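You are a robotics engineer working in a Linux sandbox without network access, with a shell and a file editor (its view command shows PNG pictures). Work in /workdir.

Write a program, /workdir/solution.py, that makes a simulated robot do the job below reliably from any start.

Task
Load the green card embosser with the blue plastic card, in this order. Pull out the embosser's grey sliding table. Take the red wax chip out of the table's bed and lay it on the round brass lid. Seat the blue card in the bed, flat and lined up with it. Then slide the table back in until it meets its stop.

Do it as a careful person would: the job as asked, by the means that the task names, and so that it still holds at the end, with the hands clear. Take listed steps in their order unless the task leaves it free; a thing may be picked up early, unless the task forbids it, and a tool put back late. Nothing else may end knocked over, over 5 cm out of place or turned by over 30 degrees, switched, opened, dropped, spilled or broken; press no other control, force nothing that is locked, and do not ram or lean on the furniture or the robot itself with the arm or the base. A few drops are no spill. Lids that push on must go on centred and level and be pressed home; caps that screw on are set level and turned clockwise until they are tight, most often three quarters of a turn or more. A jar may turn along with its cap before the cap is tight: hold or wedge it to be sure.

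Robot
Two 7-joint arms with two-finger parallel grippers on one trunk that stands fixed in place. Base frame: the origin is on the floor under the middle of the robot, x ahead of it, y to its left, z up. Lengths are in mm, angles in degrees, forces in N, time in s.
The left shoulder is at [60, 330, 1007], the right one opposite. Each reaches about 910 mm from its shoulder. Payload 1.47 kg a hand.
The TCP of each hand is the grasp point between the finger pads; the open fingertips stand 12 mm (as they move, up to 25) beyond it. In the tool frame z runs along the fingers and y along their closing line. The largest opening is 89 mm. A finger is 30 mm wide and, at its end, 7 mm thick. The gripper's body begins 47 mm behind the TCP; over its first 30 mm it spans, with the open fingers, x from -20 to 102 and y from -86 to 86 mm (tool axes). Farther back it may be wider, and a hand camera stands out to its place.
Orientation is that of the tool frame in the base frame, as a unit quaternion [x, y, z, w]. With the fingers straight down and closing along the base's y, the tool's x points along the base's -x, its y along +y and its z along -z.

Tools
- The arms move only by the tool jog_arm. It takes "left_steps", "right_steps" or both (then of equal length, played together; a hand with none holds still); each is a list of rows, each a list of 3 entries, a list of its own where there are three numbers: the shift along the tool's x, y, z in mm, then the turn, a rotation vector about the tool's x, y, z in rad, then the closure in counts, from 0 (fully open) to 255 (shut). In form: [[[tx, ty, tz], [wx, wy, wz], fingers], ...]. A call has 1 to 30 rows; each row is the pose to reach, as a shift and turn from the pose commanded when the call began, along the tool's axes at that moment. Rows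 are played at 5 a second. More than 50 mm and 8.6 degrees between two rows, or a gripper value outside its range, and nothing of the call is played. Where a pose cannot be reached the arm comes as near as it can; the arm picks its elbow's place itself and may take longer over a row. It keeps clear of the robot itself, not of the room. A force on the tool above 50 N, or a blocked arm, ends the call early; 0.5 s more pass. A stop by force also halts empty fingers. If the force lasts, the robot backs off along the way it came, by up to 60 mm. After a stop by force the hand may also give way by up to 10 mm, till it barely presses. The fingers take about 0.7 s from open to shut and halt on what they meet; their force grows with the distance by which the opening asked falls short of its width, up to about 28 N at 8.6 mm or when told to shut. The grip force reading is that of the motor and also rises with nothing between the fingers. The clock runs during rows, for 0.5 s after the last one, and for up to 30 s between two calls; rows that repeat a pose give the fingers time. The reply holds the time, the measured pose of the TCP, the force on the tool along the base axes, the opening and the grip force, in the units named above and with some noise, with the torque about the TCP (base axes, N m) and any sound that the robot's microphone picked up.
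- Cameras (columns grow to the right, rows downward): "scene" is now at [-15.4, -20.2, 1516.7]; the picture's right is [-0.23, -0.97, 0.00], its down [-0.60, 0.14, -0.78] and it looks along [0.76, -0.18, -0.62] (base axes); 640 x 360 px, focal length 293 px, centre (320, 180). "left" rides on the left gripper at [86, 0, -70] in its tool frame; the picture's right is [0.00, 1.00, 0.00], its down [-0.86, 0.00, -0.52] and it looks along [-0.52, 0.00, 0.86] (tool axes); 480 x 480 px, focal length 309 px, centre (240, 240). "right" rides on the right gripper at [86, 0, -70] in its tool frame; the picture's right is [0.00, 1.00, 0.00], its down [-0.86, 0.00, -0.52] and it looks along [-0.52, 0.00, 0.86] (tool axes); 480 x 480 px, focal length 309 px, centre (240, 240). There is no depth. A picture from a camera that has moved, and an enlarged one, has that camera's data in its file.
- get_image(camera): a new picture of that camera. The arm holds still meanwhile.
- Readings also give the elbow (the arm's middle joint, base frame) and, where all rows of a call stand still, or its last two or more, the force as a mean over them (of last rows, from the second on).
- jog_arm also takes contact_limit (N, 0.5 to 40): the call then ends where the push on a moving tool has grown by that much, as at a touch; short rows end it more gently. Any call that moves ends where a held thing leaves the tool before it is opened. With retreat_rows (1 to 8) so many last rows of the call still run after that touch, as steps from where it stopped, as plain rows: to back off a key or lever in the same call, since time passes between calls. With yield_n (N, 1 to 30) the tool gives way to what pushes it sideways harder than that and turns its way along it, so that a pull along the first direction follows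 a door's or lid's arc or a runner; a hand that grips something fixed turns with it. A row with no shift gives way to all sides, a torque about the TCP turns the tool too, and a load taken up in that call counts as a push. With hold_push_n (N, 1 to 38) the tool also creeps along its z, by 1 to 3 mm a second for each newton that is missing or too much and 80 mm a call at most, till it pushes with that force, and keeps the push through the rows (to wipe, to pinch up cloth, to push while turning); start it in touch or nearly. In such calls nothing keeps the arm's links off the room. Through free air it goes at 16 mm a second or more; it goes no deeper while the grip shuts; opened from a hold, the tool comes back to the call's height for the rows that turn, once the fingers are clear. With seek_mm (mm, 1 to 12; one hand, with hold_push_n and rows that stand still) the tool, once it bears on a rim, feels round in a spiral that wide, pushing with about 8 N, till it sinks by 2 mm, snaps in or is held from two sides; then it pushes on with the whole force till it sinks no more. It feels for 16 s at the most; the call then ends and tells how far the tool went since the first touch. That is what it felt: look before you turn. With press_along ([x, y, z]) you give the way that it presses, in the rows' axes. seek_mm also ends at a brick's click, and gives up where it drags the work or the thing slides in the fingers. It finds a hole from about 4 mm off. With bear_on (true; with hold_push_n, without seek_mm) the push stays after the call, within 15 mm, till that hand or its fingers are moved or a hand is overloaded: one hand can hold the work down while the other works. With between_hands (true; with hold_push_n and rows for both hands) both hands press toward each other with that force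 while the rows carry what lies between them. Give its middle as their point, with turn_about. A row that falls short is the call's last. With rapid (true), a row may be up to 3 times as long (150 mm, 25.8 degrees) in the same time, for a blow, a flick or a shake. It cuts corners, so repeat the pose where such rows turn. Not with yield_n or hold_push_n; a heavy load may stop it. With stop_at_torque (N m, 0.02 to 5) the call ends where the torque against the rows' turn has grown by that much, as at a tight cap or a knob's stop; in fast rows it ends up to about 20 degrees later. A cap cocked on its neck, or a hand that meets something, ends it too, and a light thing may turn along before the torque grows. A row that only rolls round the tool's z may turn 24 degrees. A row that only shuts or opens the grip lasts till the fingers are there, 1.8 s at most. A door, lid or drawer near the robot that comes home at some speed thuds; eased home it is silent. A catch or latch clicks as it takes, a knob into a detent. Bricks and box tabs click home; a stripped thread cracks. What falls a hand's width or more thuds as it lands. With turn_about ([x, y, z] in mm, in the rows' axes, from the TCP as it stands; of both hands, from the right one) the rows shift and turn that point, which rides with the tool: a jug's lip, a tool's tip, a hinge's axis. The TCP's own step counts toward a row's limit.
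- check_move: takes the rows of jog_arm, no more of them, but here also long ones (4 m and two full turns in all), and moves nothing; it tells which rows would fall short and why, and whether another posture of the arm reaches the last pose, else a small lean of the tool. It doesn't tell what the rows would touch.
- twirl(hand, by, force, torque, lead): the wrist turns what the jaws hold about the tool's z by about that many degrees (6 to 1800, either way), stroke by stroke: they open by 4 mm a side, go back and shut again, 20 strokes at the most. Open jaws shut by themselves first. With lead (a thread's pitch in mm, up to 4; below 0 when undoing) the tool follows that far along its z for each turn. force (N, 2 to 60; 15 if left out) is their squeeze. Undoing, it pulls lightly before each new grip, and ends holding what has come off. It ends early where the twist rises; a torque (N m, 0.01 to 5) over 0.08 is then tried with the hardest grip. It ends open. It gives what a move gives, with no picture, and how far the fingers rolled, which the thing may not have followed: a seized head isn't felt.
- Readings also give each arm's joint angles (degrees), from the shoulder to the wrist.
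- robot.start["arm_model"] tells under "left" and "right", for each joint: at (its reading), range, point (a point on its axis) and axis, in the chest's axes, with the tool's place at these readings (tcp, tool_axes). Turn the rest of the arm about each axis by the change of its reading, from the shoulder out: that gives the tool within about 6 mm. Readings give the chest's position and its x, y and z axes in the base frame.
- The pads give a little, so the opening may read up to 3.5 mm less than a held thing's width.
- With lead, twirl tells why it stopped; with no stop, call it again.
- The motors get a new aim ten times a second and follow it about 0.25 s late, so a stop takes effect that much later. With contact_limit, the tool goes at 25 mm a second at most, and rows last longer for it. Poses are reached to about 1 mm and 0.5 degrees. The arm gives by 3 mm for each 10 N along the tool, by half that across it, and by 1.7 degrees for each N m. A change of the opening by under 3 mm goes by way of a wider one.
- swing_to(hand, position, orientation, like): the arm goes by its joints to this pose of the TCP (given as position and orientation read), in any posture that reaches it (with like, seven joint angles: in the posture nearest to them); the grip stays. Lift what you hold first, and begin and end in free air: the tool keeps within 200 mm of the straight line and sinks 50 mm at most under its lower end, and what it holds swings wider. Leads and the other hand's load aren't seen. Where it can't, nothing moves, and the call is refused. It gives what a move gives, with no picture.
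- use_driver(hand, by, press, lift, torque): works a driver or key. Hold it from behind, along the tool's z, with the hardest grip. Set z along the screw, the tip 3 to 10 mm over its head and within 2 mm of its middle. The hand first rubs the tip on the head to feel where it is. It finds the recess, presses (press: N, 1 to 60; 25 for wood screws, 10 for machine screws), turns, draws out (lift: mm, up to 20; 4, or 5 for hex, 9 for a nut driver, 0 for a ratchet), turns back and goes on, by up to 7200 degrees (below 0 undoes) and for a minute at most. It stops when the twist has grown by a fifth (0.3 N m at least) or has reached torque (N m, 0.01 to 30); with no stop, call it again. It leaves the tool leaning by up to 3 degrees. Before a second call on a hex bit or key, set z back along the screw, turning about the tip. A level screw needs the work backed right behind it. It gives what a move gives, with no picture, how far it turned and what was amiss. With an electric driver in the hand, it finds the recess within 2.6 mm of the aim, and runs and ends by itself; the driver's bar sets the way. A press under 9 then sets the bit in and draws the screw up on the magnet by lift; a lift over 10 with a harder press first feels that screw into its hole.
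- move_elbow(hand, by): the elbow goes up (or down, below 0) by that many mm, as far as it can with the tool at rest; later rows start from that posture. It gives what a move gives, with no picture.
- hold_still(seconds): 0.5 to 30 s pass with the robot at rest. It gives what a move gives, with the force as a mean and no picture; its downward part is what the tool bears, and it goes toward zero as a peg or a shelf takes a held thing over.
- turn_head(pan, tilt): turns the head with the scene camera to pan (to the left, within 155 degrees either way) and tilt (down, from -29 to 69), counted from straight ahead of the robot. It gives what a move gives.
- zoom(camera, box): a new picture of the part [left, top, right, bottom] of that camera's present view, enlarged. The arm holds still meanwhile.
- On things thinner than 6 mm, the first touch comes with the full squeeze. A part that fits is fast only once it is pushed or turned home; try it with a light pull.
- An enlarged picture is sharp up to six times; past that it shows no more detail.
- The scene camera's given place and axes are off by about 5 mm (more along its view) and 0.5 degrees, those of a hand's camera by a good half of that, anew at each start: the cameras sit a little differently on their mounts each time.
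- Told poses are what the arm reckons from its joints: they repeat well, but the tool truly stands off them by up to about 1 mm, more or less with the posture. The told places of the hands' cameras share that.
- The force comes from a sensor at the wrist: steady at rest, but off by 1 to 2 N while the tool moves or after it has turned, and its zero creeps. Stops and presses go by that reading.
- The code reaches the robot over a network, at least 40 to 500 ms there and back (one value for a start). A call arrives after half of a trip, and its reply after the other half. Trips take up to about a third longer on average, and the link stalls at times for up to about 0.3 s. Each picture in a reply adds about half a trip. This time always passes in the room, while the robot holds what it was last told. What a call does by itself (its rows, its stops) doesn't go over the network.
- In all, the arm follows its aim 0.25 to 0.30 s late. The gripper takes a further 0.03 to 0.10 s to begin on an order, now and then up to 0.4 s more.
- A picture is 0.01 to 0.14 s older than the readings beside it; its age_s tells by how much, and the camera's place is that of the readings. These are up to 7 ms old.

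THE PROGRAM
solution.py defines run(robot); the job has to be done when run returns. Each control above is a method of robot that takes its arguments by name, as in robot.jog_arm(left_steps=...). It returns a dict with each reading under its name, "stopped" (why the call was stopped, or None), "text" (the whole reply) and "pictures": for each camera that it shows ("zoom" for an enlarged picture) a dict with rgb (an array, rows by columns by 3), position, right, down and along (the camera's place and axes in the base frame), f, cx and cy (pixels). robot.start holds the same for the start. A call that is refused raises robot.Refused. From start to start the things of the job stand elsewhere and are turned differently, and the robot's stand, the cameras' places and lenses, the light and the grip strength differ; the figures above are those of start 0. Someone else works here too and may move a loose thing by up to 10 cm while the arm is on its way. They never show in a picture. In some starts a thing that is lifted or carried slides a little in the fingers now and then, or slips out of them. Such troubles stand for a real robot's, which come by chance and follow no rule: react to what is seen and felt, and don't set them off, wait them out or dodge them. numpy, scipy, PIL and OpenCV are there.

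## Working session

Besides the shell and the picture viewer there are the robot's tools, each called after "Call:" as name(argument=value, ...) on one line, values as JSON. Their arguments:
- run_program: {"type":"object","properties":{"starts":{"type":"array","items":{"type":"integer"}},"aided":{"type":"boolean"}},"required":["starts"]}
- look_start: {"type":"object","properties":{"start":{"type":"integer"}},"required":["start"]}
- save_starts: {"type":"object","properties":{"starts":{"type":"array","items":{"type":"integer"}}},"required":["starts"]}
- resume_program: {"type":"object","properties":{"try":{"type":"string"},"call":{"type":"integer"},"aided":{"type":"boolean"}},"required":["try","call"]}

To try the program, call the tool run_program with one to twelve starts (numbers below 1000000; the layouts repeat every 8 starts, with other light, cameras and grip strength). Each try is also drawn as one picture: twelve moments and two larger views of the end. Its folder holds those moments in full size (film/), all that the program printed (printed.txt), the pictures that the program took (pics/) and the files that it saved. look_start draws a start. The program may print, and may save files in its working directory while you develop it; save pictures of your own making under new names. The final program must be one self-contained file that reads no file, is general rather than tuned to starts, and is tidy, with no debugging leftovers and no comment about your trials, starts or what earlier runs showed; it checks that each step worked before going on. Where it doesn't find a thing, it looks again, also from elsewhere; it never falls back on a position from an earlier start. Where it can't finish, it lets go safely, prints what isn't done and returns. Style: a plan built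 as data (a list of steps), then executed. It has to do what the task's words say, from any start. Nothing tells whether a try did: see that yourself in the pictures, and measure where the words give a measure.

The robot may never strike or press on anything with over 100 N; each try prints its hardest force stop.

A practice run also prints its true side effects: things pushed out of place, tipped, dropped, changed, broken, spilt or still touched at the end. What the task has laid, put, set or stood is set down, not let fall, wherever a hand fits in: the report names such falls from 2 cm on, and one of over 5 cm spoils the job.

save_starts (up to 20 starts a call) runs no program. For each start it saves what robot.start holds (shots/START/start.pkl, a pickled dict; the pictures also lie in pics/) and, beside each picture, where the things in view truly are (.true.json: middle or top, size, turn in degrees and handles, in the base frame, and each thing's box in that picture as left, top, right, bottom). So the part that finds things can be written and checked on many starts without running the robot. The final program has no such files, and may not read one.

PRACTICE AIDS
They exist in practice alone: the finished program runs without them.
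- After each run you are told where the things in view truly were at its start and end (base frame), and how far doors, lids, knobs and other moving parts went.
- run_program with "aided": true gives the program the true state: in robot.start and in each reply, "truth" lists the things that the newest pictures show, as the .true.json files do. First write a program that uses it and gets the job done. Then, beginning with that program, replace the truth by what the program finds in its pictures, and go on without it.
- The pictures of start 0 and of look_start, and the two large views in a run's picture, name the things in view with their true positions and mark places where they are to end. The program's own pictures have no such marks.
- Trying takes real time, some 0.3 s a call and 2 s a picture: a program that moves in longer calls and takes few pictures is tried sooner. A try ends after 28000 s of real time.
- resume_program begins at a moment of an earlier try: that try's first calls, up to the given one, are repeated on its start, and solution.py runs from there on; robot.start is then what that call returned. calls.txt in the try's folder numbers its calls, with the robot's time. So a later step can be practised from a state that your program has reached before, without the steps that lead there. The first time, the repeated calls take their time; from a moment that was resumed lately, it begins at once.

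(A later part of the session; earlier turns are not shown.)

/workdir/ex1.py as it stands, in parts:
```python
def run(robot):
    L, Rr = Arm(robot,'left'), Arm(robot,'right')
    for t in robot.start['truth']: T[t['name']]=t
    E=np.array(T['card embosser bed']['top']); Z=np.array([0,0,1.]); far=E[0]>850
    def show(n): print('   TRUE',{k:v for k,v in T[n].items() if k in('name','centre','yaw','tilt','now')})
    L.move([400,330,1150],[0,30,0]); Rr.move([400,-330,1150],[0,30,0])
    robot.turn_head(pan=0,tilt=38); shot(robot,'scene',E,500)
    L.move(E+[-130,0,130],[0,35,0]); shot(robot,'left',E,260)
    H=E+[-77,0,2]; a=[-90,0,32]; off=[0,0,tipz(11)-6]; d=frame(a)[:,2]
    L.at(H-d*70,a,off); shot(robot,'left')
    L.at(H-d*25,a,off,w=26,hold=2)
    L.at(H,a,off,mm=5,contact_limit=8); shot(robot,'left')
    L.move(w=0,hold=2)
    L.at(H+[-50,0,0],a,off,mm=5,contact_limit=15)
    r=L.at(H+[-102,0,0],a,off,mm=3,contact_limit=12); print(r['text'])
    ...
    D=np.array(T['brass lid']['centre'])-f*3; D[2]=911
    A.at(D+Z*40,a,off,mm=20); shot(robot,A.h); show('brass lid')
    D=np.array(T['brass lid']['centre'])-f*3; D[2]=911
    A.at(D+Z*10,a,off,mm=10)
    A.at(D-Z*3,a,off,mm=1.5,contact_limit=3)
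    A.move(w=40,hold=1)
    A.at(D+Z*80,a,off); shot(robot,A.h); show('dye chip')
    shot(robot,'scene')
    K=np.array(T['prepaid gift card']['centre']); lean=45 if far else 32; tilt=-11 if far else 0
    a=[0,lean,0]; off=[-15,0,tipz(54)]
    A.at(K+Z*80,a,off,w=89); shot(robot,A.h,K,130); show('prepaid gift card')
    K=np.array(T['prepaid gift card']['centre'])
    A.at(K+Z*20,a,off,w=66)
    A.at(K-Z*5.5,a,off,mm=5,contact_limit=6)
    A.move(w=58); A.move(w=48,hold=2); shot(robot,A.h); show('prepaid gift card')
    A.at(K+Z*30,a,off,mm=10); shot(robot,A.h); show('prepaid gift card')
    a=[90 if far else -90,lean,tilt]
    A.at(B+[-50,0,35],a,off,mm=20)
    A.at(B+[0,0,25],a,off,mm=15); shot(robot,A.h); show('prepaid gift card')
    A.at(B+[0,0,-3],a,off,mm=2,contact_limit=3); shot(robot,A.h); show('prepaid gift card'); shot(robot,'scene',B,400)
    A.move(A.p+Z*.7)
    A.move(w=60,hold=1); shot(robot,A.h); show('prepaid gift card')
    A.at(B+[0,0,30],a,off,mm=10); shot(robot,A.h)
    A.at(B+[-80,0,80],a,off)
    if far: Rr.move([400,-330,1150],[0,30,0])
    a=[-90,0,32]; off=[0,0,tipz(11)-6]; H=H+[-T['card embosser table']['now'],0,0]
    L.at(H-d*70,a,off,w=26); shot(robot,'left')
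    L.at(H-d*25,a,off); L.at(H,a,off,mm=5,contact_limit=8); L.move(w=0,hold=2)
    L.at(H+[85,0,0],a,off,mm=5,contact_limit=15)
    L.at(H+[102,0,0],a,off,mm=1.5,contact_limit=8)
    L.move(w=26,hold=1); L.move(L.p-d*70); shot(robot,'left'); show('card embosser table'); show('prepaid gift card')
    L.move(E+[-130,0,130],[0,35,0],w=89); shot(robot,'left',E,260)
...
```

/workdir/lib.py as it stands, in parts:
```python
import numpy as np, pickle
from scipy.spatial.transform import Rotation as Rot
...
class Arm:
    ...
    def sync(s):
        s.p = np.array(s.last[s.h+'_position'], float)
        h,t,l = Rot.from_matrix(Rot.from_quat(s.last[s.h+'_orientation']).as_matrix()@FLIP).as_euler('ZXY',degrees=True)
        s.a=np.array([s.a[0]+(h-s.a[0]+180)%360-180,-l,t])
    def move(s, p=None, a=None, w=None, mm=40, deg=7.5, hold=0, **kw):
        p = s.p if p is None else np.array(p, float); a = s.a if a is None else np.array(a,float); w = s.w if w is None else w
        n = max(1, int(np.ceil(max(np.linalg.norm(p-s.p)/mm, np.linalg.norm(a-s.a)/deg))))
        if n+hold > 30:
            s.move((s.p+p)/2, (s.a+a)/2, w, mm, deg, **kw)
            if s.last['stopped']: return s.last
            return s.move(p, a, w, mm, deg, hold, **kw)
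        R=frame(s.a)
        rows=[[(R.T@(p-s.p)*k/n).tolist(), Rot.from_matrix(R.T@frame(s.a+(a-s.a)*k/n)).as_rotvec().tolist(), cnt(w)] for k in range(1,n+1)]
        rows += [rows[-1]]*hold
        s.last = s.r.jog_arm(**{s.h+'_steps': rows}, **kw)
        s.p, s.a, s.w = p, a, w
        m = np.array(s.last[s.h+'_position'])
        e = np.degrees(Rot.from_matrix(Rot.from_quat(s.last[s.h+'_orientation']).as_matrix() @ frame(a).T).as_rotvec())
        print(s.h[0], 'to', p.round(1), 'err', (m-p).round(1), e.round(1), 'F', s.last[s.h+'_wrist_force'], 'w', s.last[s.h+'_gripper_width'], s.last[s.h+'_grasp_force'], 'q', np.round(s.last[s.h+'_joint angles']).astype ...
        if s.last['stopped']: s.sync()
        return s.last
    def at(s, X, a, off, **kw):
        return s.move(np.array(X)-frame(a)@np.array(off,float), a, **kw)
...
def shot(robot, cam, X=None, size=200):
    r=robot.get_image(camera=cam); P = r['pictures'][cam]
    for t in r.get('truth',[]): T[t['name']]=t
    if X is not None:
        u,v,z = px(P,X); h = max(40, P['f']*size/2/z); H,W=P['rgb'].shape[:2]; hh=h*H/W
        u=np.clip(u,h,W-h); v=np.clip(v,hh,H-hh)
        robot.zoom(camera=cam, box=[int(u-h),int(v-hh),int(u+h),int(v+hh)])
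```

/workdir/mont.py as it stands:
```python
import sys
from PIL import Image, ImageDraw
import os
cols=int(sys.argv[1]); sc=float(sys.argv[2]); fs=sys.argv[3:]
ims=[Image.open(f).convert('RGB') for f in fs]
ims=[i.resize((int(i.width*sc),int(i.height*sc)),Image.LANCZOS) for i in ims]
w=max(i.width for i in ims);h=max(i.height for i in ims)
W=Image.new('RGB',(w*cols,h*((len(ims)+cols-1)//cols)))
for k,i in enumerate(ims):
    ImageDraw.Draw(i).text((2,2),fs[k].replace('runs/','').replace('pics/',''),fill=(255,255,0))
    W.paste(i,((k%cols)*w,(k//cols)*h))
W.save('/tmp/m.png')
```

```bash
cd /workdir; for s in 0 2; do grep -E "^(l|r) to|TRUE" runs/005_start$s/printed.txt | sed -e 's/the force on the tool changed.*got/CONTACT/' -e 's/  */ /g' | head -$((46+s)) | tail -n +3| cut -c1-190; echo; done
```

```text
l to [ 690. 170. 1054.] err [0.3 1. 1. ] [ 0.3 -0.1 0.2] F [-0.1, -0.6, 0.0] w 88.9 0.1 q [ 4 11 14 103 -22 34 31] t 16.5 
l to [ 695.9 170. 1001.3] err [-0.1 -0.2 0.4] [-0.2 -0. 0. ] F [0.1, -0.1, 0.0] w 88.9 0.1 q [ -6 17 23 103 -27 33 -56] t 21.3 
l to [719.8 170. 963.2] err [0.4 0.1 0.2] [-0. 0.2 -0. ] F [-0.2, -0.1, -0.1] w 25.6 0.0 q [ -4 24 21 100 -32 30 -53] t 23.0 
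l to [733. 170. 942.] err [0.6 0.4 0. ] [-0. 0.2 -0. ] F [0.1, -0.1, 0.1] w 25.6 0.1 q [ -2 28 19 97 -34 29 -52] t 24.7 
l to [733. 170. 942.] err [ 0.1 0.3 -0.4] [0. 0.2 0.2] F [-0.2, -0.4, -0.1] w 11.9 28.0 q [ -2 28 19 97 -34 29 -52] t 26.4 
l to [683. 170. 942.] err [ 0.5 0.7 -0.4] [-0. 0.2 -0. ] F [0.2, 2.9, 0.2] w 11.9 28.1 q [ -3 19 20 110 -34 24 -49] t 29.1 
l to [631. 170. 942.] err [ 6.8 0.5 -0.3] [-0. -0.2 0.1] F [0.5, 1.8, 0.1] w 11.9 28.0 q [ -4 11 20 120 -34 21 -46] t 33.6 stopped in row 18 (left hand): CONTACT 
l to [637.8 170.5 941.7] err [ 0.1 -0.1 0. ] [-0.1 0.1 -0. ] F [0.8, 1.2, 0.0] w 11.9 27.4 q [ -4 11 20 120 -34 21 -46] t 35.0 
l to [637.8 170.5 941.7] err [-0.1 -0.4 0.7] [-0.1 0.1 -0. ] F [-0.2, 0.0, 0.1] w 25.6 0.0 q [ -4 11 20 120 -34 21 -46] t 36.3 
l to [ 600.7 170.5 1001.1] err [-0.3 -0.4 0.3] [-0.2 -0. -0. ] F [-0.1, 0.1, 0.0] w 25.6 0.0 q [ -5 -1 23 125 -20 27 -56] t 37.6 
 TRUE {'name': 'card embosser table', 'centre': [720.0, 170.0, 917.0], 'now': 95.0}
l to [ 695. 170. 1034.] err [-0.2 -1.1 0.2] [ 0. 0.2 -0.4] F [0.0, -0.1, -0.1] w 88.6 0.1 q [ 6 11 10 108 -28 24 37] t 41.3 
 TRUE {'name': 'dye chip', 'centre': [725.0, 170.0, 930.0], 'yaw': 0.0, 'tilt': 0}
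l to [ 706.5 182.7 1054.6] err [-0.4 -0.7 -0. ] [-0.1 0. -0.3] F [-0.2, -0.5, 0.2] w 39.6 0.1 q [-12 18 26 92 6 44 -28] t 43.7 
l to [722.9 171.4 994.6] err [ 0.1 -0.6 0.4] [-0. 0. -0.1] F [-0.2, -0.1, 0.6] w 39.6 0.1 q [-10 24 24 94 4 36 -26] t 44.8 
l to [722.9 171.4 954.6] err [-0.4 -0.1 -0.2] [ 0. -0. -0.2] F [0.1, 0.0, 0.1] w 39.6 0.0 q [ -9 26 24 98 3 30 -27] t 47.6 
l to [722.9 171.4 954.6] err [-0.4 -0.1 -0.1] [ 0. -0. -0.2] F [0.1, 0.0, 0.0] w 18.4 22.2 q [ -9 26 24 98 3 30 -27] t 49.3 
l to [722.9 171.4 984.6] err [-0.6 -0.8 0.4] [ 0. -0. -0.2] F [0.3, 0.0, -0.2] w 18.4 21.6 q [-10 24 24 95 4 35 -27] t 51.0 
 TRUE {'name': 'dye chip', 'centre': [724.0, 169.0, 961.0], 'yaw': -1.0, 'tilt': 0}
 TRUE {'name': 'brass lid', 'centre': [660.0, 20.0, 905.0], 'yaw': 0.0, 'tilt': 0}
l to [657.9 21.4 980.1] err [-0.2 -0.5 0.2] [ 0.1 0. -0. ] F [0.4, 0.3, -0.1] w 18.4 21.4 q [ 8 21 21 100 -6 30 -4] t 53.7 
 TRUE {'name': 'brass lid', 'centre': [660.0, 20.0, 905.0], 'yaw': 0.0, 'tilt': 0}
l to [657.9 21.4 950.1] err [-0.1 -0.6 -0.6] [ 0.1 0.1 -0.2] F [0.1, -0.1, 0.3] w 18.4 21.8 q [ 8 24 20 102 -7 26 -4] t 55.3 
l to [657.9 21.4 937.1] err [-0.2 -1. 4.2] [ 0.1 -0. -0.2] F [0.2, 0.1, 0.5] w 18.4 22.1 q [ 9 24 20 103 -8 25 -4] t 57.9 stopped in row 9 (left hand): CONTACT 
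l to [657.7 20.4 941.3] err [0. 0. 0.] [-0. 0. -0.] F [0.4, -0.1, 0.2] w 40.3 0.0 q [ 9 24 20 103 -8 25 -4] t 59.2 
l to [ 657.9 21.4 1020.1] err [0.2 1. 0.6] [ 0. 0.1 -0.1] F [0.1, 0.0, -0.1] w 40.3 0.0 q [ 7 19 22 96 -5 36 -5] t 60.5 
 TRUE {'name': 'dye chip', 'centre': [660.0, 19.0, 917.0], 'yaw': -1.0, 'tilt': 0}
l to [ 711.1 -80. 1030.5] err [0.5 0.9 0.1] [0. 0.2 0. ] F [0.1, 0.2, 0.1] w 88.9 0.0 q [ 35 45 4 52 -25 59 46] t 62.9 
 TRUE {'name': 'prepaid gift card', 'centre': [710.0, -80.0, 924.0], 'yaw': 0.0, 'tilt': 0}
l to [711.1 -80. 970.5] err [ 0.1 0.9 -0.3] [-0. 0.2 0.1] F [0.1, 0.0, -0.2] w 65.9 0.1 q [ 35 45 3 62 -27 50 50] t 65.0 
l to [711.1 -80. 945. ] err [ 0. 0.6 -0.1] [-0. 0.2 0.1] F [-0.1, -0.2, 0.1] w 65.9 0.1 q [ 35 46 2 64 -27 47 51] t 66.9 
l to [711.1 -80. 945. ] err [ 0. 0.6 -0.2] [-0. 0.2 0.1] F [0.1, -0.1, 0.0] w 58.0 0.1 q [ 35 46 2 64 -28 47 51] t 68.0 
l to [711.1 -80. 945. ] err [ 0. 0.6 -0.1] [-0. 0.2 0.1] F [-0.1, -0.1, 0.1] w 54.0 14.9 q [ 35 46 2 64 -28 47 51] t 69.5 
 TRUE {'name': 'prepaid gift card', 'centre': [710.0, -80.0, 925.0], 'yaw': 0.0, 'tilt': 0}
l to [711.1 -80. 980.5] err [-0.1 0.5 0.6] [-0. 0.1 0.1] F [0.1, -0.1, -0.1] w 54.0 15.2 q [ 35 45 3 61 -26 51 49] t 71.3 
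 TRUE {'name': 'prepaid gift card', 'centre': [710.0, -80.0, 960.0], 'yaw': 0.0, 'tilt': 0}
l to [675. 168.9 985.5] err [-1.2 -0.1 0.2] [-0.1 0.4 -0. ] F [0.1, -0.3, -0.2] w 54.0 15.4 q [-31 39 51 80 2 66 -80] t 74.8 
l to [725. 168.9 975.5] err [-3.4 -0.7 -5.6] [-0.2 0.5 0.5] F [-11.9, 1.2, -4.0] w 54.0 14.9 q [-22 50 46 63 -2 71 -78] t 76.3 
 TRUE {'name': 'prepaid gift card', 'centre': [722.0, 169.0, 949.0], 'yaw': -90.0, 'tilt': 0}
l to [725. 168.9 947.5] err [-2.4 -0. 21.5] [-0.2 0.3 0.3] F [-3.9, 0.3, -1.0] w 54.0 15.5 q [-21 50 46 62 -2 71 -79] t 77.3 stopped in row 1 (left hand): CONTACT 
 TRUE {'name': 'prepaid gift card', 'centre': [723.0, 170.0, 948.0], 'yaw': -90.0, 'tilt': 0}
l to [722.6 168.9 969.7] err [ 0.6 0.6 -0.9] [-0.2 0.2 -0. ] F [-10.2, 1.5, -2.5] w 54.0 15.0 q [-21 50 46 62 -2 72 -79] t 78.9 
l to [722.6 168.9 969.7] err [-0.8 0.2 -2.8] [-0.2 0. 0.2] F [-5.0, -0.3, -3.6] w 59.8 0.0 q [-22 50 46 63 -2 71 -79] t 81.1 
 TRUE {'name': 'prepaid gift card', 'centre': [722.0, 170.0, 924.0], 'yaw': -90.0, 'tilt': 0}

l to [ 740. 20. 1054.] err [-0.6 -0.3 0.6] [0.1 0.1 0. ] F [-2.2, 3.2, 0.8] w 88.8 0.1 q [ 16 35 19 69 -35 51 45] t 18.1 
l to [ 745.9 20. 1001.3] err [-0.8 -0.9 -0.3] [ 0. -0. -0.2] F [-1.1, 2.5, 1.2] w 88.8 0.0 q [ 9 41 30 69 -44 52 -42] t 23.6 
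l to [769.8 20. 963.2] err [-0.8 -0.4 -0.9] [ 0.1 0.2 -0.1] F [-1.3, 2.5, 1.2] w 25.6 0.1 q [ 11 47 28 64 -45 50 -42] t 25.7 
l to [783. 20. 942.] err [-0.8 -0.9 -0.8] [ 0. 0.2 -0.3] F [-0.1, -0.1, -0.4] w 25.6 0.1 q [ 12 51 27 60 -45 49 -43] t 27.6 
l to [783. 20. 942.] err [-0. -0.2 0.2] [-0.1 0.1 -0. ] F [1.0, 1.8, 2.0] w 12.0 25.9 q [ 12 51 27 60 -45 49 -43] t 29.9 
l to [733. 20. 942.] err [-0. -0.2 -0.1] [-0.2 -0.1 -0.1] F [1.0, 0.5, 2.5] w 12.0 25.6 q [ 9 40 27 78 -47 43 -35] t 32.8 
l to [681. 20. 942.] err [ 8.3 -0.5 0.1] [-0.2 -0.1 -0.1] F [0.9, 0.9, 1.7] w 12.0 25.8 q [ 8 32 27 90 -47 39 -31] t 37.2 stopped in row 18 (left hand): CONTACT 
l to [689.3 19.5 942.1] err [0. 0. 0.] [ 0. 0.2 -0. ] F [0.1, 0.4, 0.6] w 12.0 25.9 q [ 8 32 27 90 -47 39 -31] t 38.6 
l to [689.3 19.5 942.1] err [-0.3 -0.4 -0.3] [-0.1 0.1 -0.1] F [0.1, 0.1, 0.1] w 25.6 0.1 q [ 8 32 27 90 -47 39 -31] t 40.1 
l to [ 652.2 19.5 1001.5] err [-0.3 -0.6 -0.7] [ 0. 0. -0.] F [-0.4, 0.1, 0.1] w 25.6 0.0 q [ 6 22 31 96 -41 43 -33] t 41.5 
 TRUE {'name': 'card embosser table', 'centre': [770.0, 20.0, 917.0], 'now': 95.0}
l to [ 745. 20. 1034.] err [-0.5 -0.5 -0.8] [0.1 0.1 0. ] F [-1.1, 0.8, 0.0] w 88.8 0.1 q [ 21 33 10 76 -37 40 49] t 45.5 
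l to [ 400. 330. 1150.] err [-0.8 -1.2 1.2] [ 0. -0. -0.1] F [-0.9, 0.5, 0.0] w 88.8 0.2 q [ 10 -50 -6 137 -8 63 7] t 49.8 
 TRUE {'name': 'dye chip', 'centre': [775.0, 20.0, 930.0], 'yaw': 0.0, 'tilt': 0}
r to [ 755.6 6.7 1054.6] err [0.9 0.4 2.6] [-0.1 0. -0. ] F [1.0, 0.0, 0.3] w 40.0 0.1 q [19 41 9 57 -1 51 -9] t 53.3 
r to [772.1 18. 994.6] err [1. 0.6 1.3] [-0.3 -0.3 0. ] F [0.8, 0.5, 0.3] w 40.0 0.0 q [20 47 9 57 -2 44 -9] t 54.5 
r to [772.1 18. 954.6] err [ 0.7 -0.1 0.7] [-0.3 -0.2 0. ] F [-0.1, 0.0, 0.1] w 40.0 0.0 q [ 20 48 9 63 -2 39 -10] t 58.0 
r to [772.1 18. 954.6] err [ 0.7 -0. 1. ] [-0.3 -0.3 0. ] F [-0.2, -0.1, 0.0] w 18.0 18.9 q [ 20 48 9 63 -2 39 -10] t 59.8 
r to [772.1 18. 984.6] err [ 0.7 -0.1 2. ] [-0.3 -0.3 0. ] F [0.2, -0.1, -0.3] w 18.0 19.0 q [20 47 9 59 -2 43 -9] t 62.4 
 TRUE {'name': 'dye chip', 'centre': [775.0, 20.0, 962.0], 'yaw': 0.0, 'tilt': 0}
 TRUE {'name': 'brass lid', 'centre': [710.0, -130.0, 905.0], 'yaw': 0.0, 'tilt': 0}
r to [ 707.1 -132. 980.1] err [0.6 0.5 1. ] [-0.2 -0.1 0. ] F [0.1, 0.1, -0.2] w 18.0 19.2 q [ 2 22 16 100 9 29 -27] t 65.6 
 TRUE {'name': 'brass lid', 'centre': [710.0, -130.0, 905.0], 'yaw': 0.0, 'tilt': 0}
r to [ 707.1 -132. 950.1] err [1.1 0.4 2. ] [-0.1 -0.3 0.1] F [-0.1, 0.2, -0.1] w 18.0 18.6 q [ 2 24 16 102 10 25 -28] t 67.4 
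r to [ 707.1 -132. 937.1] err [1.1 0.3 5.3] [-0.2 -0.1 0. ] F [0.0, 0.0, 0.6] w 18.0 18.4 q [ 2 24 16 102 10 24 -28] t 70.3 stopped in row 9 (right hand): CONTACT 
r to [ 708.2 -131.7 942.4] err [-0.1 0. 0. ] [-0. 0. 0.] F [-0.1, 0.1, -0.1] w 40.4 0.0 q [ 2 24 16 102 10 24 -28] t 71.7 
r to [ 707.1 -132. 1020.1] err [ 0.1 0.1 -0.2] [-0.3 -0.1 0. ] F [0.0, 0.1, -0.5] w 40.4 0.0 q [ 2 19 15 96 9 35 -26] t 72.9 
 TRUE {'name': 'dye chip', 'centre': [711.0, -130.0, 917.0], 'yaw': 0.0, 'tilt': 0}
r to [ 755.1 -230. 1030.1] err [ 0.1 0. -1. ] [0.3 0.1 0.1] F [-0.2, 0.3, 0.3] w 88.4 0.2 q [ 16 19 -9 103 -13 14 20] t 76.4 
 TRUE {'name': 'prepaid gift card', 'centre': [760.0, -230.0, 924.0], 'yaw': 0.0, 'tilt': 0}
r to [ 755.1 -230. 970.1] err [ 0.2 -0.6 -0.5] [ 0.2 -0. 0.1] F [-0.3, 0.3, 0.6] w 66.4 0.1 q [ 19 24 -12 107 -15 6 24] t 78.6 
r to [ 755.1 -230. 944.6] err [-0.3 -0.4 -0.8] [ 0.2 -0. 0.1] F [0.0, 0.1, 0.2] w 66.4 0.0 q [ 20 26 -14 108 -16 2 25] t 80.6 
r to [ 755.1 -230. 944.6] err [-0.2 -0.5 -0.8] [ 0.2 -0. 0.1] F [0.1, 0.1, 0.2] w 58.4 0.0 q [ 20 26 -14 108 -16 2 25] t 81.8 
r to [ 755.1 -230. 944.6] err [-0.2 -0.6 -0.7] [ 0.2 -0. 0.1] F [0.1, 0.2, 0.4] w 54.0 20.0 q [ 20 26 -14 108 -16 2 25] t 83.4 
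 TRUE {'name': 'prepaid gift card', 'centre': [760.0, -230.0, 925.0], 'yaw': 0.0, 'tilt': 0}
r to [ 755.1 -230. 980.1] err [-0.5 -0.1 -0.9] [ 0.2 -0. 0.1] F [0.2, 0.2, -0.5] w 54.0 19.7 q [ 18 23 -12 106 -15 7 23] t 85.6 
 TRUE {'name': 'prepaid gift card', 'centre': [760.0, -230.0, 960.0], 'yaw': 0.0, 'tilt': 0}
r to [720. 15.1 984.6] err [-0.1 0.3 -0.3] [ 0.2 -0. -0.1] F [-0.4, 0.6, 0.0] w 54.0 20.3 q [-17 56 60 72 -9 45 -73] t 89.7 
r to [770. 15.1 974.6] err [-0.1 -0.1 -0.7] [ 0.1 -0.1 -0.2] F [-0.1, 0.2, -0.1] w 54.0 20.3 q [ -4 66 56 46 -11 56 -76] t 91.3 
 TRUE {'name': 'prepaid gift card', 'centre': [773.0, 20.0, 956.0], 'yaw': 90.0, 'tilt': 12}
r to [770. 15.1 946.6] err [ 0.3 -0.1 8.8] [ 0.2 -0.1 -0.2] F [0.2, 0.0, 1.2] w 54.0 19.9 q [ -5 67 56 48 -11 54 -77] t 95.0 stopped in row 12 (right hand): CONTACT 
 TRUE {'name': 'prepaid gift card', 'centre': [773.0, 20.0, 937.0], 'yaw': 90.0, 'tilt': 12}
r to [770.3 15. 956.1] err [ 0. 0. -0.6] [-0. -0. -0.] F [0.3, -0.1, 1.1] w 54.0 20.2 q [ -5 67 56 48 -11 54 -77] t 97.3 
r to [770.3 15. 956.1] err [-0.1 0. -0.7] [-0. -0. -0.] F [0.3, -0.3, 0.3] w 60.0 0.2 q [ -5 67 56 48 -11 54 -77] t 98.8 
 TRUE {'name': 'prepaid gift card', 'centre': [774.0, 20.0, 924.0], 'yaw': 90.0, 'tilt': 0}
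r to [770. 15.1 979.6] err [-0.9 0.3 0.6] [-0.3 -0.2 0.3] F [-0.1, -0.1, 0.1] w 60.0 0.1 q [ -3 66 56 44 -11 58 -76] t 100.7 
```

View /workdir/runs/005_start0/film.png

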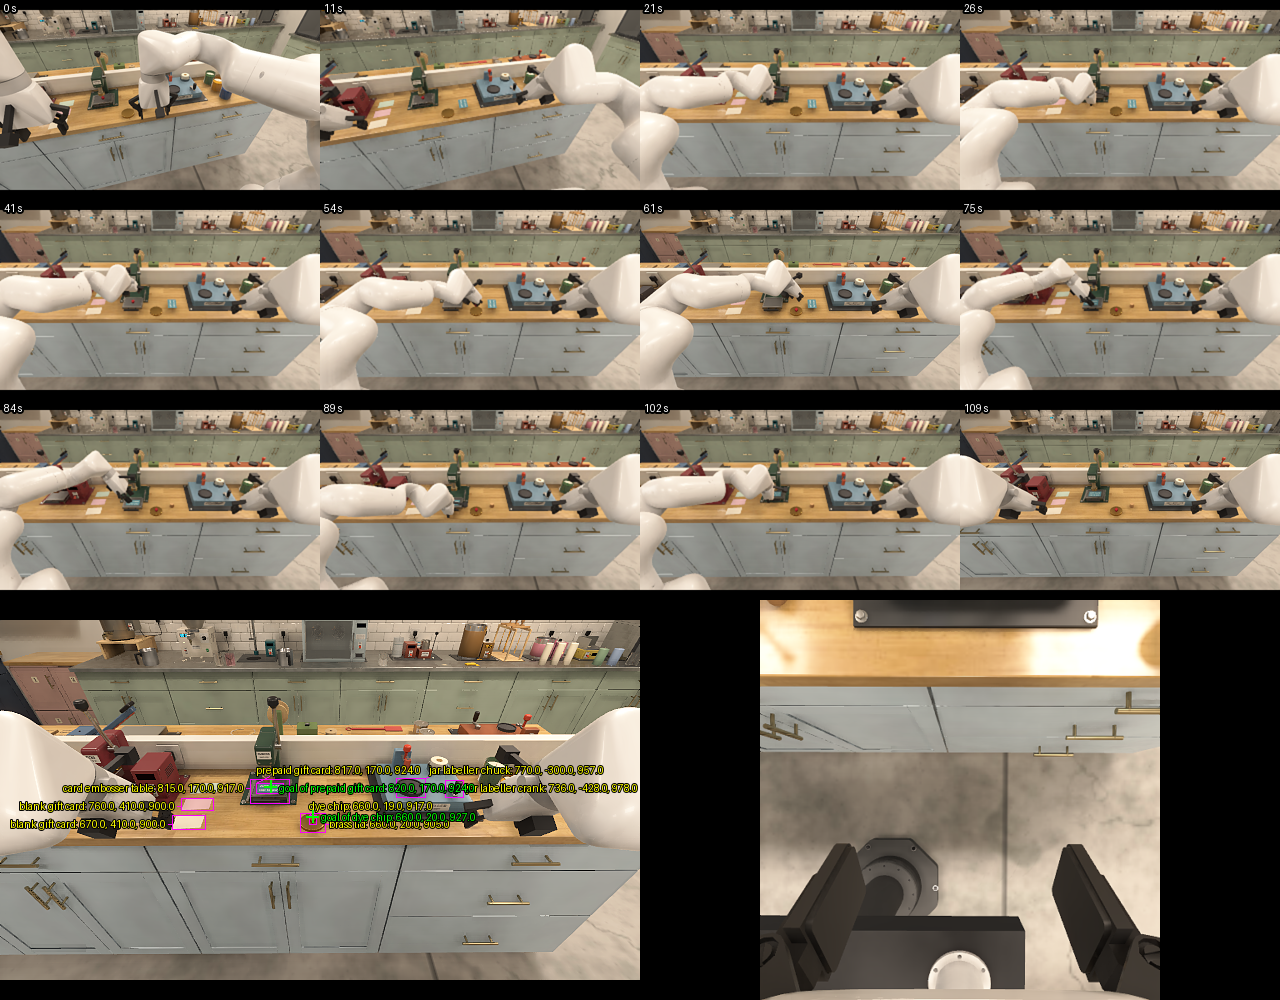

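```bash
cd /workdir; ls runs/005_start0/pics/*.png | xargs -n1 basename | tr '\n' ' '; echo; ls runs/005_start2/pics/*.png | xargs -n1 basename | tr '\n' ' '; A=($(ls runs/005_start0/pics/*.png)); B=($(ls runs/005_start2/pics/*.png)); python3 mont.py 3 1 ${A[24]} ${A[26]} ${A[11]} ${B[24]} ${B[26]} ${B[8]}
```

```text
000_left.png 000_right.png 000_scene.png 006_scene.png 007_zoom.png 009_left.png 010_zoom.png 013_left.png 016_left.png 025_left.png 028_left.png 029_zoom.png 032_left.png 033_zoom.png 037_left.png 039_left.png 042_left.png 048_left.png 049_scene.png 051_left.png 052_zoom.png 058_left.png 060_left.png 064_left.png 066_left.png 067_scene.png 068_zoom.png 071_left.png 073_left.png 077_left.png 088_left.png 090_left.png 091_zoom.png 
000_left.png 000_right.png 000_scene.png 006_scene.png 007_zoom.png 009_left.png 010_zoom.png 013_left.png 017_left.png 026_left.png 029_left.png 030_zoom.png 035_right.png 036_zoom.png 040_right.png 042_right.png 045_right.png 051_right.png 052_scene.png 054_right.png 055_zoom.png 061_right.png 064_right.png 068_right.png 070_right.png 071_scene.png 072_zoom.png 075_right.png 077_right.png 083_left.png 093_left.png 096_left.png 097_zoom.png 
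```

View /tmp/m.png

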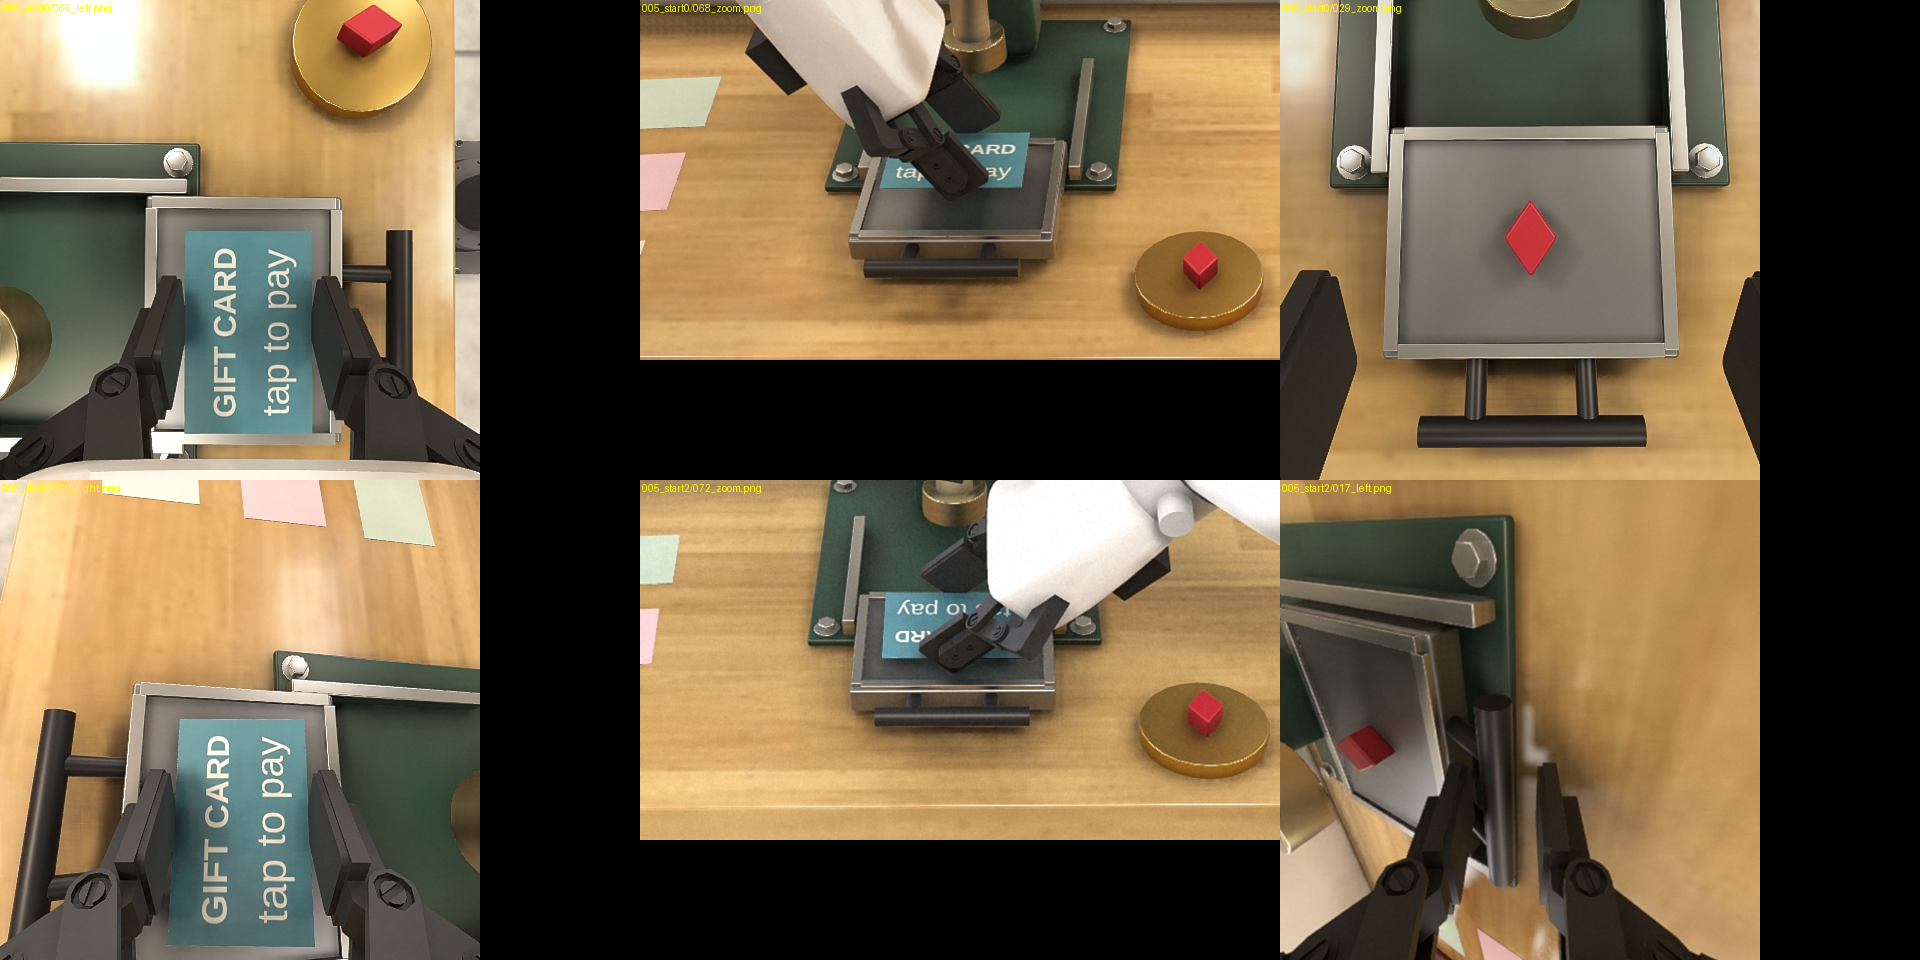

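```bash
cd /workdir; python3 - <<'E'
s=open('lib.py').read()
s=s.replace("        n = max(1, int(np.ceil(max(np.linalg.norm(p-s.p)/mm","        if p is not s.p: s.sync()\n        n = max(1, int(np.ceil(max(np.linalg.norm(p-s.p)/mm")
s=s.replace("import numpy as np, pickle","import numpy as np, pickle, builtins\nLOG=open('log.txt','w')\ndef print(*a): builtins.print(*a,file=LOG,flush=True)")
open('lib.py','w').write(s)
s=open('ex1.py').read()
s=s.replace("lean=45 if far else 32","lean=45 if far else 38")
s=s.replace("""    A.at(B+[-50,0,35],a,off,mm=20)
    A.at(B+[0,0,25],a,off,mm=15); shot(robot,A.h); show('prepaid gift card')
""","""    a2=[a[0],lean,-12 if far else 12]
    A.at(B+[-50,0,35],a2,off,mm=20)
    A.at(B+[0,0,20],a2,off,mm=15); shot(robot,A.h); show('prepaid gift card')
    A.at(B+[0,0,10],a,off,mm=15)
""").replace("""    A.at(B+[0,0,30],a,off,mm=10); shot(robot,A.h)
    A.at(B+[-80,0,80],a,off)""","""    A.at(B+[0,0,10],a,off,mm=10);A.at(B+[-20,0,20],a2,off,mm=10); shot(robot,A.h)
    A.at(B+[-80,0,80],a2,off)""")
s=s.replace("shot(robot,'scene',E,500)","shot(robot,'scene',E,500); shot(robot,'left'); shot(robot,'right')")
open('ex1.py','w').write(s)
E
cat lib.py ex1.py > solution.py
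```

```text
(no output)
```

Call:
run_program(starts=[1,3,5,6,7,8], aided=true)

```text
start 1: the program ran to its end; ended at 127 s after 81 calls; force stops 0; side effects: none; picture: runs/006_start1/film.png
truly, at the start (base frame, mm): card embosser table middle [765.0, 120.0, 917.0], slid to 0.0 (shut 0.0, open 95.0); dye chip middle [770.0, 120.0, 930.0], turned 0.0 degrees; brass lid middle [610.0, -30.0, 905.0], turned 0.0 degrees; prepaid gift card middle [660.0, -130.0, 924.0], turned 0.0 degrees; card embosser bed top [770.0, 120.0, 924.0], turned -90.0 degrees; blank gift card middle [620.0, 360.0, 900.0], turned -86.0 degrees; card embosser lever middle [769.0, 78.0, 1154.0], turned to -0.0 degrees (shut 0.0, open 60.0)
truly, at the end (base frame, mm): card embosser table middle [765.0, 120.0, 917.0], slid to 0.0 (shut 0.0, open 95.0); dye chip middle [610.0, -29.0, 917.0], turned 0.0 degrees; brass lid middle [610.0, -30.0, 905.0], turned 0.0 degrees; prepaid gift card middle [770.0, 121.0, 924.0], turned -90.0 degrees; card embosser bed top [770.0, 120.0, 924.0], turned -90.0 degrees; blank gift card middle [620.0, 360.0, 900.0], turned -86.0 degrees; jar labeller crank middle [686.0, -478.0, 978.0], turned to 0.0 degrees (shut 0.0, open 360.0); jar labeller chuck middle [720.0, -350.0, 957.0], turned to 0.0 degrees (shut 0.0, open 360.0); blank gift card middle [710.0, 360.0, 900.0], turned -86.0 degrees; cork stopper middle [660.0, -130.0, 912.0], turned 0.0 degrees; jar labeller wheel middle [795.0, -350.0, 1000.0], turned to -0.0 degrees (shut 0.0, open 360.0); foil press lever middle [749.0, 598.0, 1154.0], turned to -0.0 degrees (shut 0.0, open 60.0); card embosser lever middle [769.0, 78.0, 1154.0], turned to -0.0 degrees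 (shut 0.0, open 60.0); card embosser ram middle [770.0, 120.0, 1003.0], slid to 0.0 (shut 0.0, open 35.0)
truly, parts that move: card embosser table slides from 0 (shut) to 95 (open) mm: 0 at the start, 0 to 95 on the way, 0 at the end; card embosser lever turns from 0 (shut) to 60 (open) degrees: -0 at the start, -0 to -0 on the way, -0 at the end; foil press lever turns from 0 (shut) to 60 (open) degrees: -0 at the start, -0 to -0 on the way, -0 at the end; jar labeller crank turns from 0 (shut) to 360 (open) degrees: 0 at the start, 0 to 0 on the way, 0 at the end; jar labeller chuck turns from 0 (shut) to 360 (open) degrees: 0 at the start, 0 to 0 on the way, 0 at the end; jar labeller wheel turns from 0 (shut) to 360 (open) degrees: -0 at the start, -0 to -0 on the way, -0 at the end; card embosser ram slides from 0 (shut) to 35 (open) mm: 0 at the start, 0 to 0 on the way, 0 at the end; card cupboard drawer slides from 0 (shut) to 234 (open) mm: 0 at the start, 0 to 0 on the way, 0 at the end

start 3: the program ran to its end; ended at 156 s after 83 calls; force stops 0; side effects: none; picture: runs/006_start3/film.png
truly, at the start (base frame, mm): card embosser table middle [865.0, 20.0, 917.0], slid to 0.0 (shut 0.0, open 95.0); dye chip middle [870.0, 20.0, 930.0], turned 0.0 degrees; brass lid middle [710.0, -130.0, 905.0], turned 0.0 degrees; prepaid gift card middle [760.0, -230.0, 924.0], turned 0.0 degrees; card embosser bed top [870.0, 20.0, 924.0], turned -90.0 degrees
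truly, at the end (base frame, mm): card embosser table middle [865.0, 20.0, 917.0], slid to -0.0 (shut 0.0, open 95.0); dye chip middle [710.0, -129.0, 917.0], turned 0.0 degrees; brass lid middle [710.0, -130.0, 905.0], turned 0.0 degrees; prepaid gift card middle [870.0, 19.0, 924.0], turned 90.0 degrees; card embosser bed top [870.0, 20.0, 924.0], turned -90.0 degrees; blank gift card middle [720.0, 260.0, 900.0], turned -86.0 degrees; cork stopper middle [760.0, -230.0, 912.0], turned 0.0 degrees
truly, parts that move: card embosser table slides from 0 (shut) to 95 (open) mm: 0 at the start, 0 to 95 on the way, -0 at the end; card embosser ram slides from 0 (shut) to 35 (open) mm: 0 at the start, 0 to 0 on the way, 0 at the end; card embosser lever turns from 0 (shut) to 60 (open) degrees: -0 at the start, -0 to -0 on the way, -0 at the end; card cupboard drawer slides from 0 (shut) to 234 (open) mm: 0 at the start, 0 to 0 on the way, 0 at the end; jar labeller chuck turns from 0 (shut) to 360 (open) degrees: 0 at the start, 0 to 0 on the way, 0 at the end; jar labeller wheel turns from 0 (shut) to 360 (open) degrees: -0 at the start, -0 to -0 on the way, -0 at the end; jar labeller roller slides from 0 (shut) to 30 (open) mm: 0 at the start, 0 to 0 on the way, 0 at the end

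start 5: the program ran to its end; ended at 106 s after 81 calls; force stops 0; side effects: none; picture: runs/006_start5/film.png
truly, at the start (base frame, mm): card embosser table middle [765.0, 120.0, 917.0], slid to 0.0 (shut 0.0, open 95.0); dye chip middle [770.0, 120.0, 930.0], turned 0.0 degrees; brass lid middle [610.0, -30.0, 905.0], turned 0.0 degrees; prepaid gift card middle [660.0, -130.0, 924.0], turned 0.0 degrees; card embosser bed top [770.0, 120.0, 924.0], turned -90.0 degrees; blank gift card middle [620.0, 360.0, 900.0], turned -86.0 degrees; cork stopper middle [660.0, -130.0, 912.0], turned 0.0 degrees; card embosser lever middle [769.0, 78.0, 1154.0], turned to -0.0 degrees (shut 0.0, open 60.0)
truly, at the end (base frame, mm): card embosser table middle [765.0, 120.0, 917.0], slid to -0.0 (shut 0.0, open 95.0); dye chip middle [611.0, -30.0, 917.0], turned 0.0 degrees; brass lid middle [610.0, -30.0, 905.0], turned 0.0 degrees; prepaid gift card middle [771.0, 121.0, 924.0], turned -90.0 degrees; card embosser bed top [770.0, 120.0, 924.0], turned -90.0 degrees; blank gift card middle [620.0, 360.0, 900.0], turned -86.0 degrees; jar labeller crank middle [686.0, -478.0, 978.0], turned to 0.0 degrees (shut 0.0, open 360.0); jar labeller chuck middle [720.0, -350.0, 957.0], turned to 0.0 degrees (shut 0.0, open 360.0); blank gift card middle [710.0, 360.0, 900.0], turned -86.0 degrees; cork stopper middle [660.0, -130.0, 912.0], turned 0.0 degrees; jar labeller wheel middle [795.0, -350.0, 1000.0], turned to -0.0 degrees (shut 0.0, open 360.0); foil press lever middle [749.0, 598.0, 1154.0], turned to -0.0 degrees (shut 0.0, open 60.0); card embosser lever middle [769.0, 78.0, 1154.0], turned to -0.0 degrees (shut 0.0, open 60.0); card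 embosser ram middle [770.0, 120.0, 1003.0], slid to 0.0 (shut 0.0, open 35.0)
truly, parts that move: card embosser table slides from 0 (shut) to 95 (open) mm: 0 at the start, 0 to 95 on the way, -0 at the end; card embosser lever turns from 0 (shut) to 60 (open) degrees: -0 at the start, -0 to -0 on the way, -0 at the end; foil press lever turns from 0 (shut) to 60 (open) degrees: -0 at the start, -0 to -0 on the way, -0 at the end; jar labeller crank turns from 0 (shut) to 360 (open) degrees: 0 at the start, 0 to 0 on the way, 0 at the end; jar labeller chuck turns from 0 (shut) to 360 (open) degrees: 0 at the start, 0 to 0 on the way, 0 at the end; jar labeller wheel turns from 0 (shut) to 360 (open) degrees: -0 at the start, -0 to -0 on the way, -0 at the end; card embosser ram slides from 0 (shut) to 35 (open) mm: 0 at the start, 0 to 0 on the way, 0 at the end; card cupboard drawer slides from 0 (shut) to 234 (open) mm: 0 at the start, 0 to 0 on the way, 0 at the end

start 6: the program ran to its end; ended at 129 s after 81 calls; force stops 0; side effects: none; picture: runs/006_start6/film.png
truly, at the start (base frame, mm): card embosser table middle [765.0, 120.0, 917.0], slid to 0.0 (shut 0.0, open 95.0); dye chip middle [770.0, 120.0, 930.0], turned 0.0 degrees; brass lid middle [610.0, -30.0, 905.0], turned 0.0 degrees; prepaid gift card middle [660.0, -130.0, 924.0], turned 0.0 degrees; card embosser bed top [770.0, 120.0, 924.0], turned -90.0 degrees; card embosser lever middle [769.0, 78.0, 1154.0], turned to -0.0 degrees (shut 0.0, open 60.0)
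truly, at the end (base frame, mm): card embosser table middle [765.0, 120.0, 917.0], slid to -0.0 (shut 0.0, open 95.0); dye chip middle [611.0, -29.0, 917.0], turned 0.0 degrees; brass lid middle [610.0, -30.0, 905.0], turned 0.0 degrees; prepaid gift card middle [770.0, 122.0, 924.0], turned -90.0 degrees; card embosser bed top [770.0, 120.0, 924.0], turned -90.0 degrees; blank gift card middle [620.0, 360.0, 900.0], turned -86.0 degrees; jar labeller crank middle [686.0, -478.0, 978.0], turned to 0.0 degrees (shut 0.0, open 360.0); jar labeller chuck middle [720.0, -350.0, 957.0], turned to 0.0 degrees (shut 0.0, open 360.0); blank gift card middle [710.0, 360.0, 900.0], turned -86.0 degrees; cork stopper middle [660.0, -130.0, 912.0], turned 0.0 degrees; jar labeller wheel middle [795.0, -350.0, 1000.0], turned to -0.0 degrees (shut 0.0, open 360.0); foil press lever middle [749.0, 598.0, 1154.0], turned to -0.0 degrees (shut 0.0, open 60.0); card embosser lever middle [769.0, 78.0, 1154.0], turned to -0.0 degrees (shut 0.0, open 60.0)
truly, parts that move: card embosser table slides from 0 (shut) to 95 (open) mm: 0 at the start, 0 to 95 on the way, -0 at the end; card embosser lever turns from 0 (shut) to 60 (open) degrees: -0 at the start, -0 to -0 on the way, -0 at the end; foil press power switch turns from -22 (shut) to 22 (open) degrees: -22 at the start, -22 to -22 on the way, -22 at the end; jar labeller crank turns from 0 (shut) to 360 (open) degrees: 0 at the start, 0 to 0 on the way, 0 at the end; jar labeller chuck turns from 0 (shut) to 360 (open) degrees: 0 at the start, 0 to 0 on the way, 0 at the end; jar labeller wheel turns from 0 (shut) to 360 (open) degrees: -0 at the start, -0 to -0 on the way, -0 at the end; foil press lever turns from 0 (shut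) to 60 (open) degrees: -0 at the start, -0 to -0 on the way, -0 at the end; card embosser ram slides from 0 (shut) to 35 (open) mm: 0 at the start, 0 to 0 on the way, 0 at the end

start 7: the program ran to its end; ended at 119 s after 81 calls; force stops 0; side effects: none; picture: runs/006_start7/film.png
truly, at the start (base frame, mm): card embosser table middle [765.0, 120.0, 917.0], slid to 0.0 (shut 0.0, open 95.0); dye chip middle [770.0, 120.0, 930.0], turned 0.0 degrees; brass lid middle [610.0, -30.0, 905.0], turned 0.0 degrees; prepaid gift card middle [660.0, -130.0, 924.0], turned 0.0 degrees; card embosser bed top [770.0, 120.0, 924.0], turned -90.0 degrees; card embosser lever middle [769.0, 78.0, 1154.0], turned to -0.0 degrees (shut 0.0, open 60.0); blank gift card middle [620.0, 360.0, 900.0], turned -86.0 degrees
truly, at the end (base frame, mm): card embosser table middle [765.0, 120.0, 917.0], slid to 0.0 (shut 0.0, open 95.0); dye chip middle [610.0, -31.0, 917.0], turned 0.0 degrees; brass lid middle [610.0, -30.0, 905.0], turned 0.0 degrees; prepaid gift card middle [770.0, 120.0, 924.0], turned -90.0 degrees; card embosser bed top [770.0, 120.0, 924.0], turned -90.0 degrees; blank gift card middle [620.0, 360.0, 900.0], turned -86.0 degrees; jar labeller crank middle [686.0, -478.0, 978.0], turned to 0.0 degrees (shut 0.0, open 360.0); jar labeller chuck middle [720.0, -350.0, 957.0], turned to 0.0 degrees (shut 0.0, open 360.0); blank gift card middle [710.0, 360.0, 900.0], turned -86.0 degrees; cork stopper middle [660.0, -130.0, 912.0], turned 0.0 degrees; jar labeller wheel middle [795.0, -350.0, 1000.0], turned to -0.0 degrees (shut 0.0, open 360.0); foil press lever middle [749.0, 598.0, 1154.0], turned to -0.0 degrees (shut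 0.0, open 60.0); card embosser lever middle [769.0, 78.0, 1154.0], turned to -0.0 degrees (shut 0.0, open 60.0); card embosser ram middle [770.0, 120.0, 1003.0], slid to 0.0 (shut 0.0, open 35.0)
truly, parts that move: card embosser table slides from 0 (shut) to 95 (open) mm: 0 at the start, 0 to 95 on the way, 0 at the end; card embosser lever turns from 0 (shut) to 60 (open) degrees: -0 at the start, -0 to -0 on the way, -0 at the end; foil press power switch turns from -22 (shut) to 22 (open) degrees: -22 at the start, -22 to -22 on the way, -22 at the end; foil press lever turns from 0 (shut) to 60 (open) degrees: -0 at the start, -0 to -0 on the way, -0 at the end; card embosser ram slides from 0 (shut) to 35 (open) mm: 0 at the start, 0 to 0 on the way, 0 at the end; jar labeller crank turns from 0 (shut) to 360 (open) degrees: 0 at the start, 0 to 0 on the way, 0 at the end; jar labeller chuck turns from 0 (shut) to 360 (open) degrees: 0 at the start, 0 to 0 on the way, 0 at the end; jar labeller wheel turns from 0 (shut) to 360 (open) degrees: -0 at the start, -0 to -0 on the way, -0 at the end

start 8: the program ran to its end; ended at 136 s after 81 calls; force stops 0; side effects: none; picture: runs/006_start8/film.png
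truly, at the start (base frame, mm): card embosser table middle [815.0, 170.0, 917.0], slid to 0.0 (shut 0.0, open 95.0); dye chip middle [820.0, 170.0, 930.0], turned 0.0 degrees; brass lid middle [660.0, 20.0, 905.0], turned 0.0 degrees; prepaid gift card middle [710.0, -80.0, 924.0], turned 0.0 degrees; card embosser bed top [820.0, 170.0, 924.0], turned -90.0 degrees
truly, at the end (base frame, mm): card embosser table middle [815.0, 170.0, 917.0], slid to -0.0 (shut 0.0, open 95.0); dye chip middle [661.0, 21.0, 917.0], turned 0.0 degrees; brass lid middle [660.0, 20.0, 905.0], turned 0.0 degrees; prepaid gift card middle [701.0, 13.0, 916.0], turned 3.0 degrees; card embosser bed top [820.0, 170.0, 924.0], turned -90.0 degrees; blank gift card middle [670.0, 410.0, 900.0], turned -86.0 degrees; jar labeller crank middle [736.0, -428.0, 978.0], turned to 0.0 degrees (shut 0.0, open 360.0); jar labeller chuck middle [770.0, -300.0, 957.0], turned to 0.0 degrees (shut 0.0, open 360.0); blank gift card middle [760.0, 410.0, 900.0], turned -86.0 degrees
truly, parts that move: card embosser table slides from 0 (shut) to 95 (open) mm: 0 at the start, 0 to 94.9 on the way, -0 at the end; jar labeller crank turns from 0 (shut) to 360 (open) degrees: 0 at the start, 0 to 0 on the way, 0 at the end; jar labeller chuck turns from 0 (shut) to 360 (open) degrees: 0 at the start, 0 to 0 on the way, 0 at the end; card embosser ram slides from 0 (shut) to 35 (open) mm: 0 at the start, 0 to 0 on the way, 0 at the end; card embosser lever turns from 0 (shut) to 60 (open) degrees: -0 at the start, -0 to -0 on the way, -0 at the end; card cupboard drawer slides from 0 (shut) to 234 (open) mm: 0 at the start, 0 to 0 on the way, 0 at the end; jar labeller wheel turns from 0 (shut) to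 360 (open) degrees: -0 at the start, -0 to -0 on the way, -0 at the end; jar labeller roller slides from 0 (shut) to 30 (open) mm: 0 at the start, 0 to 0 on the way, 0 at the end
```

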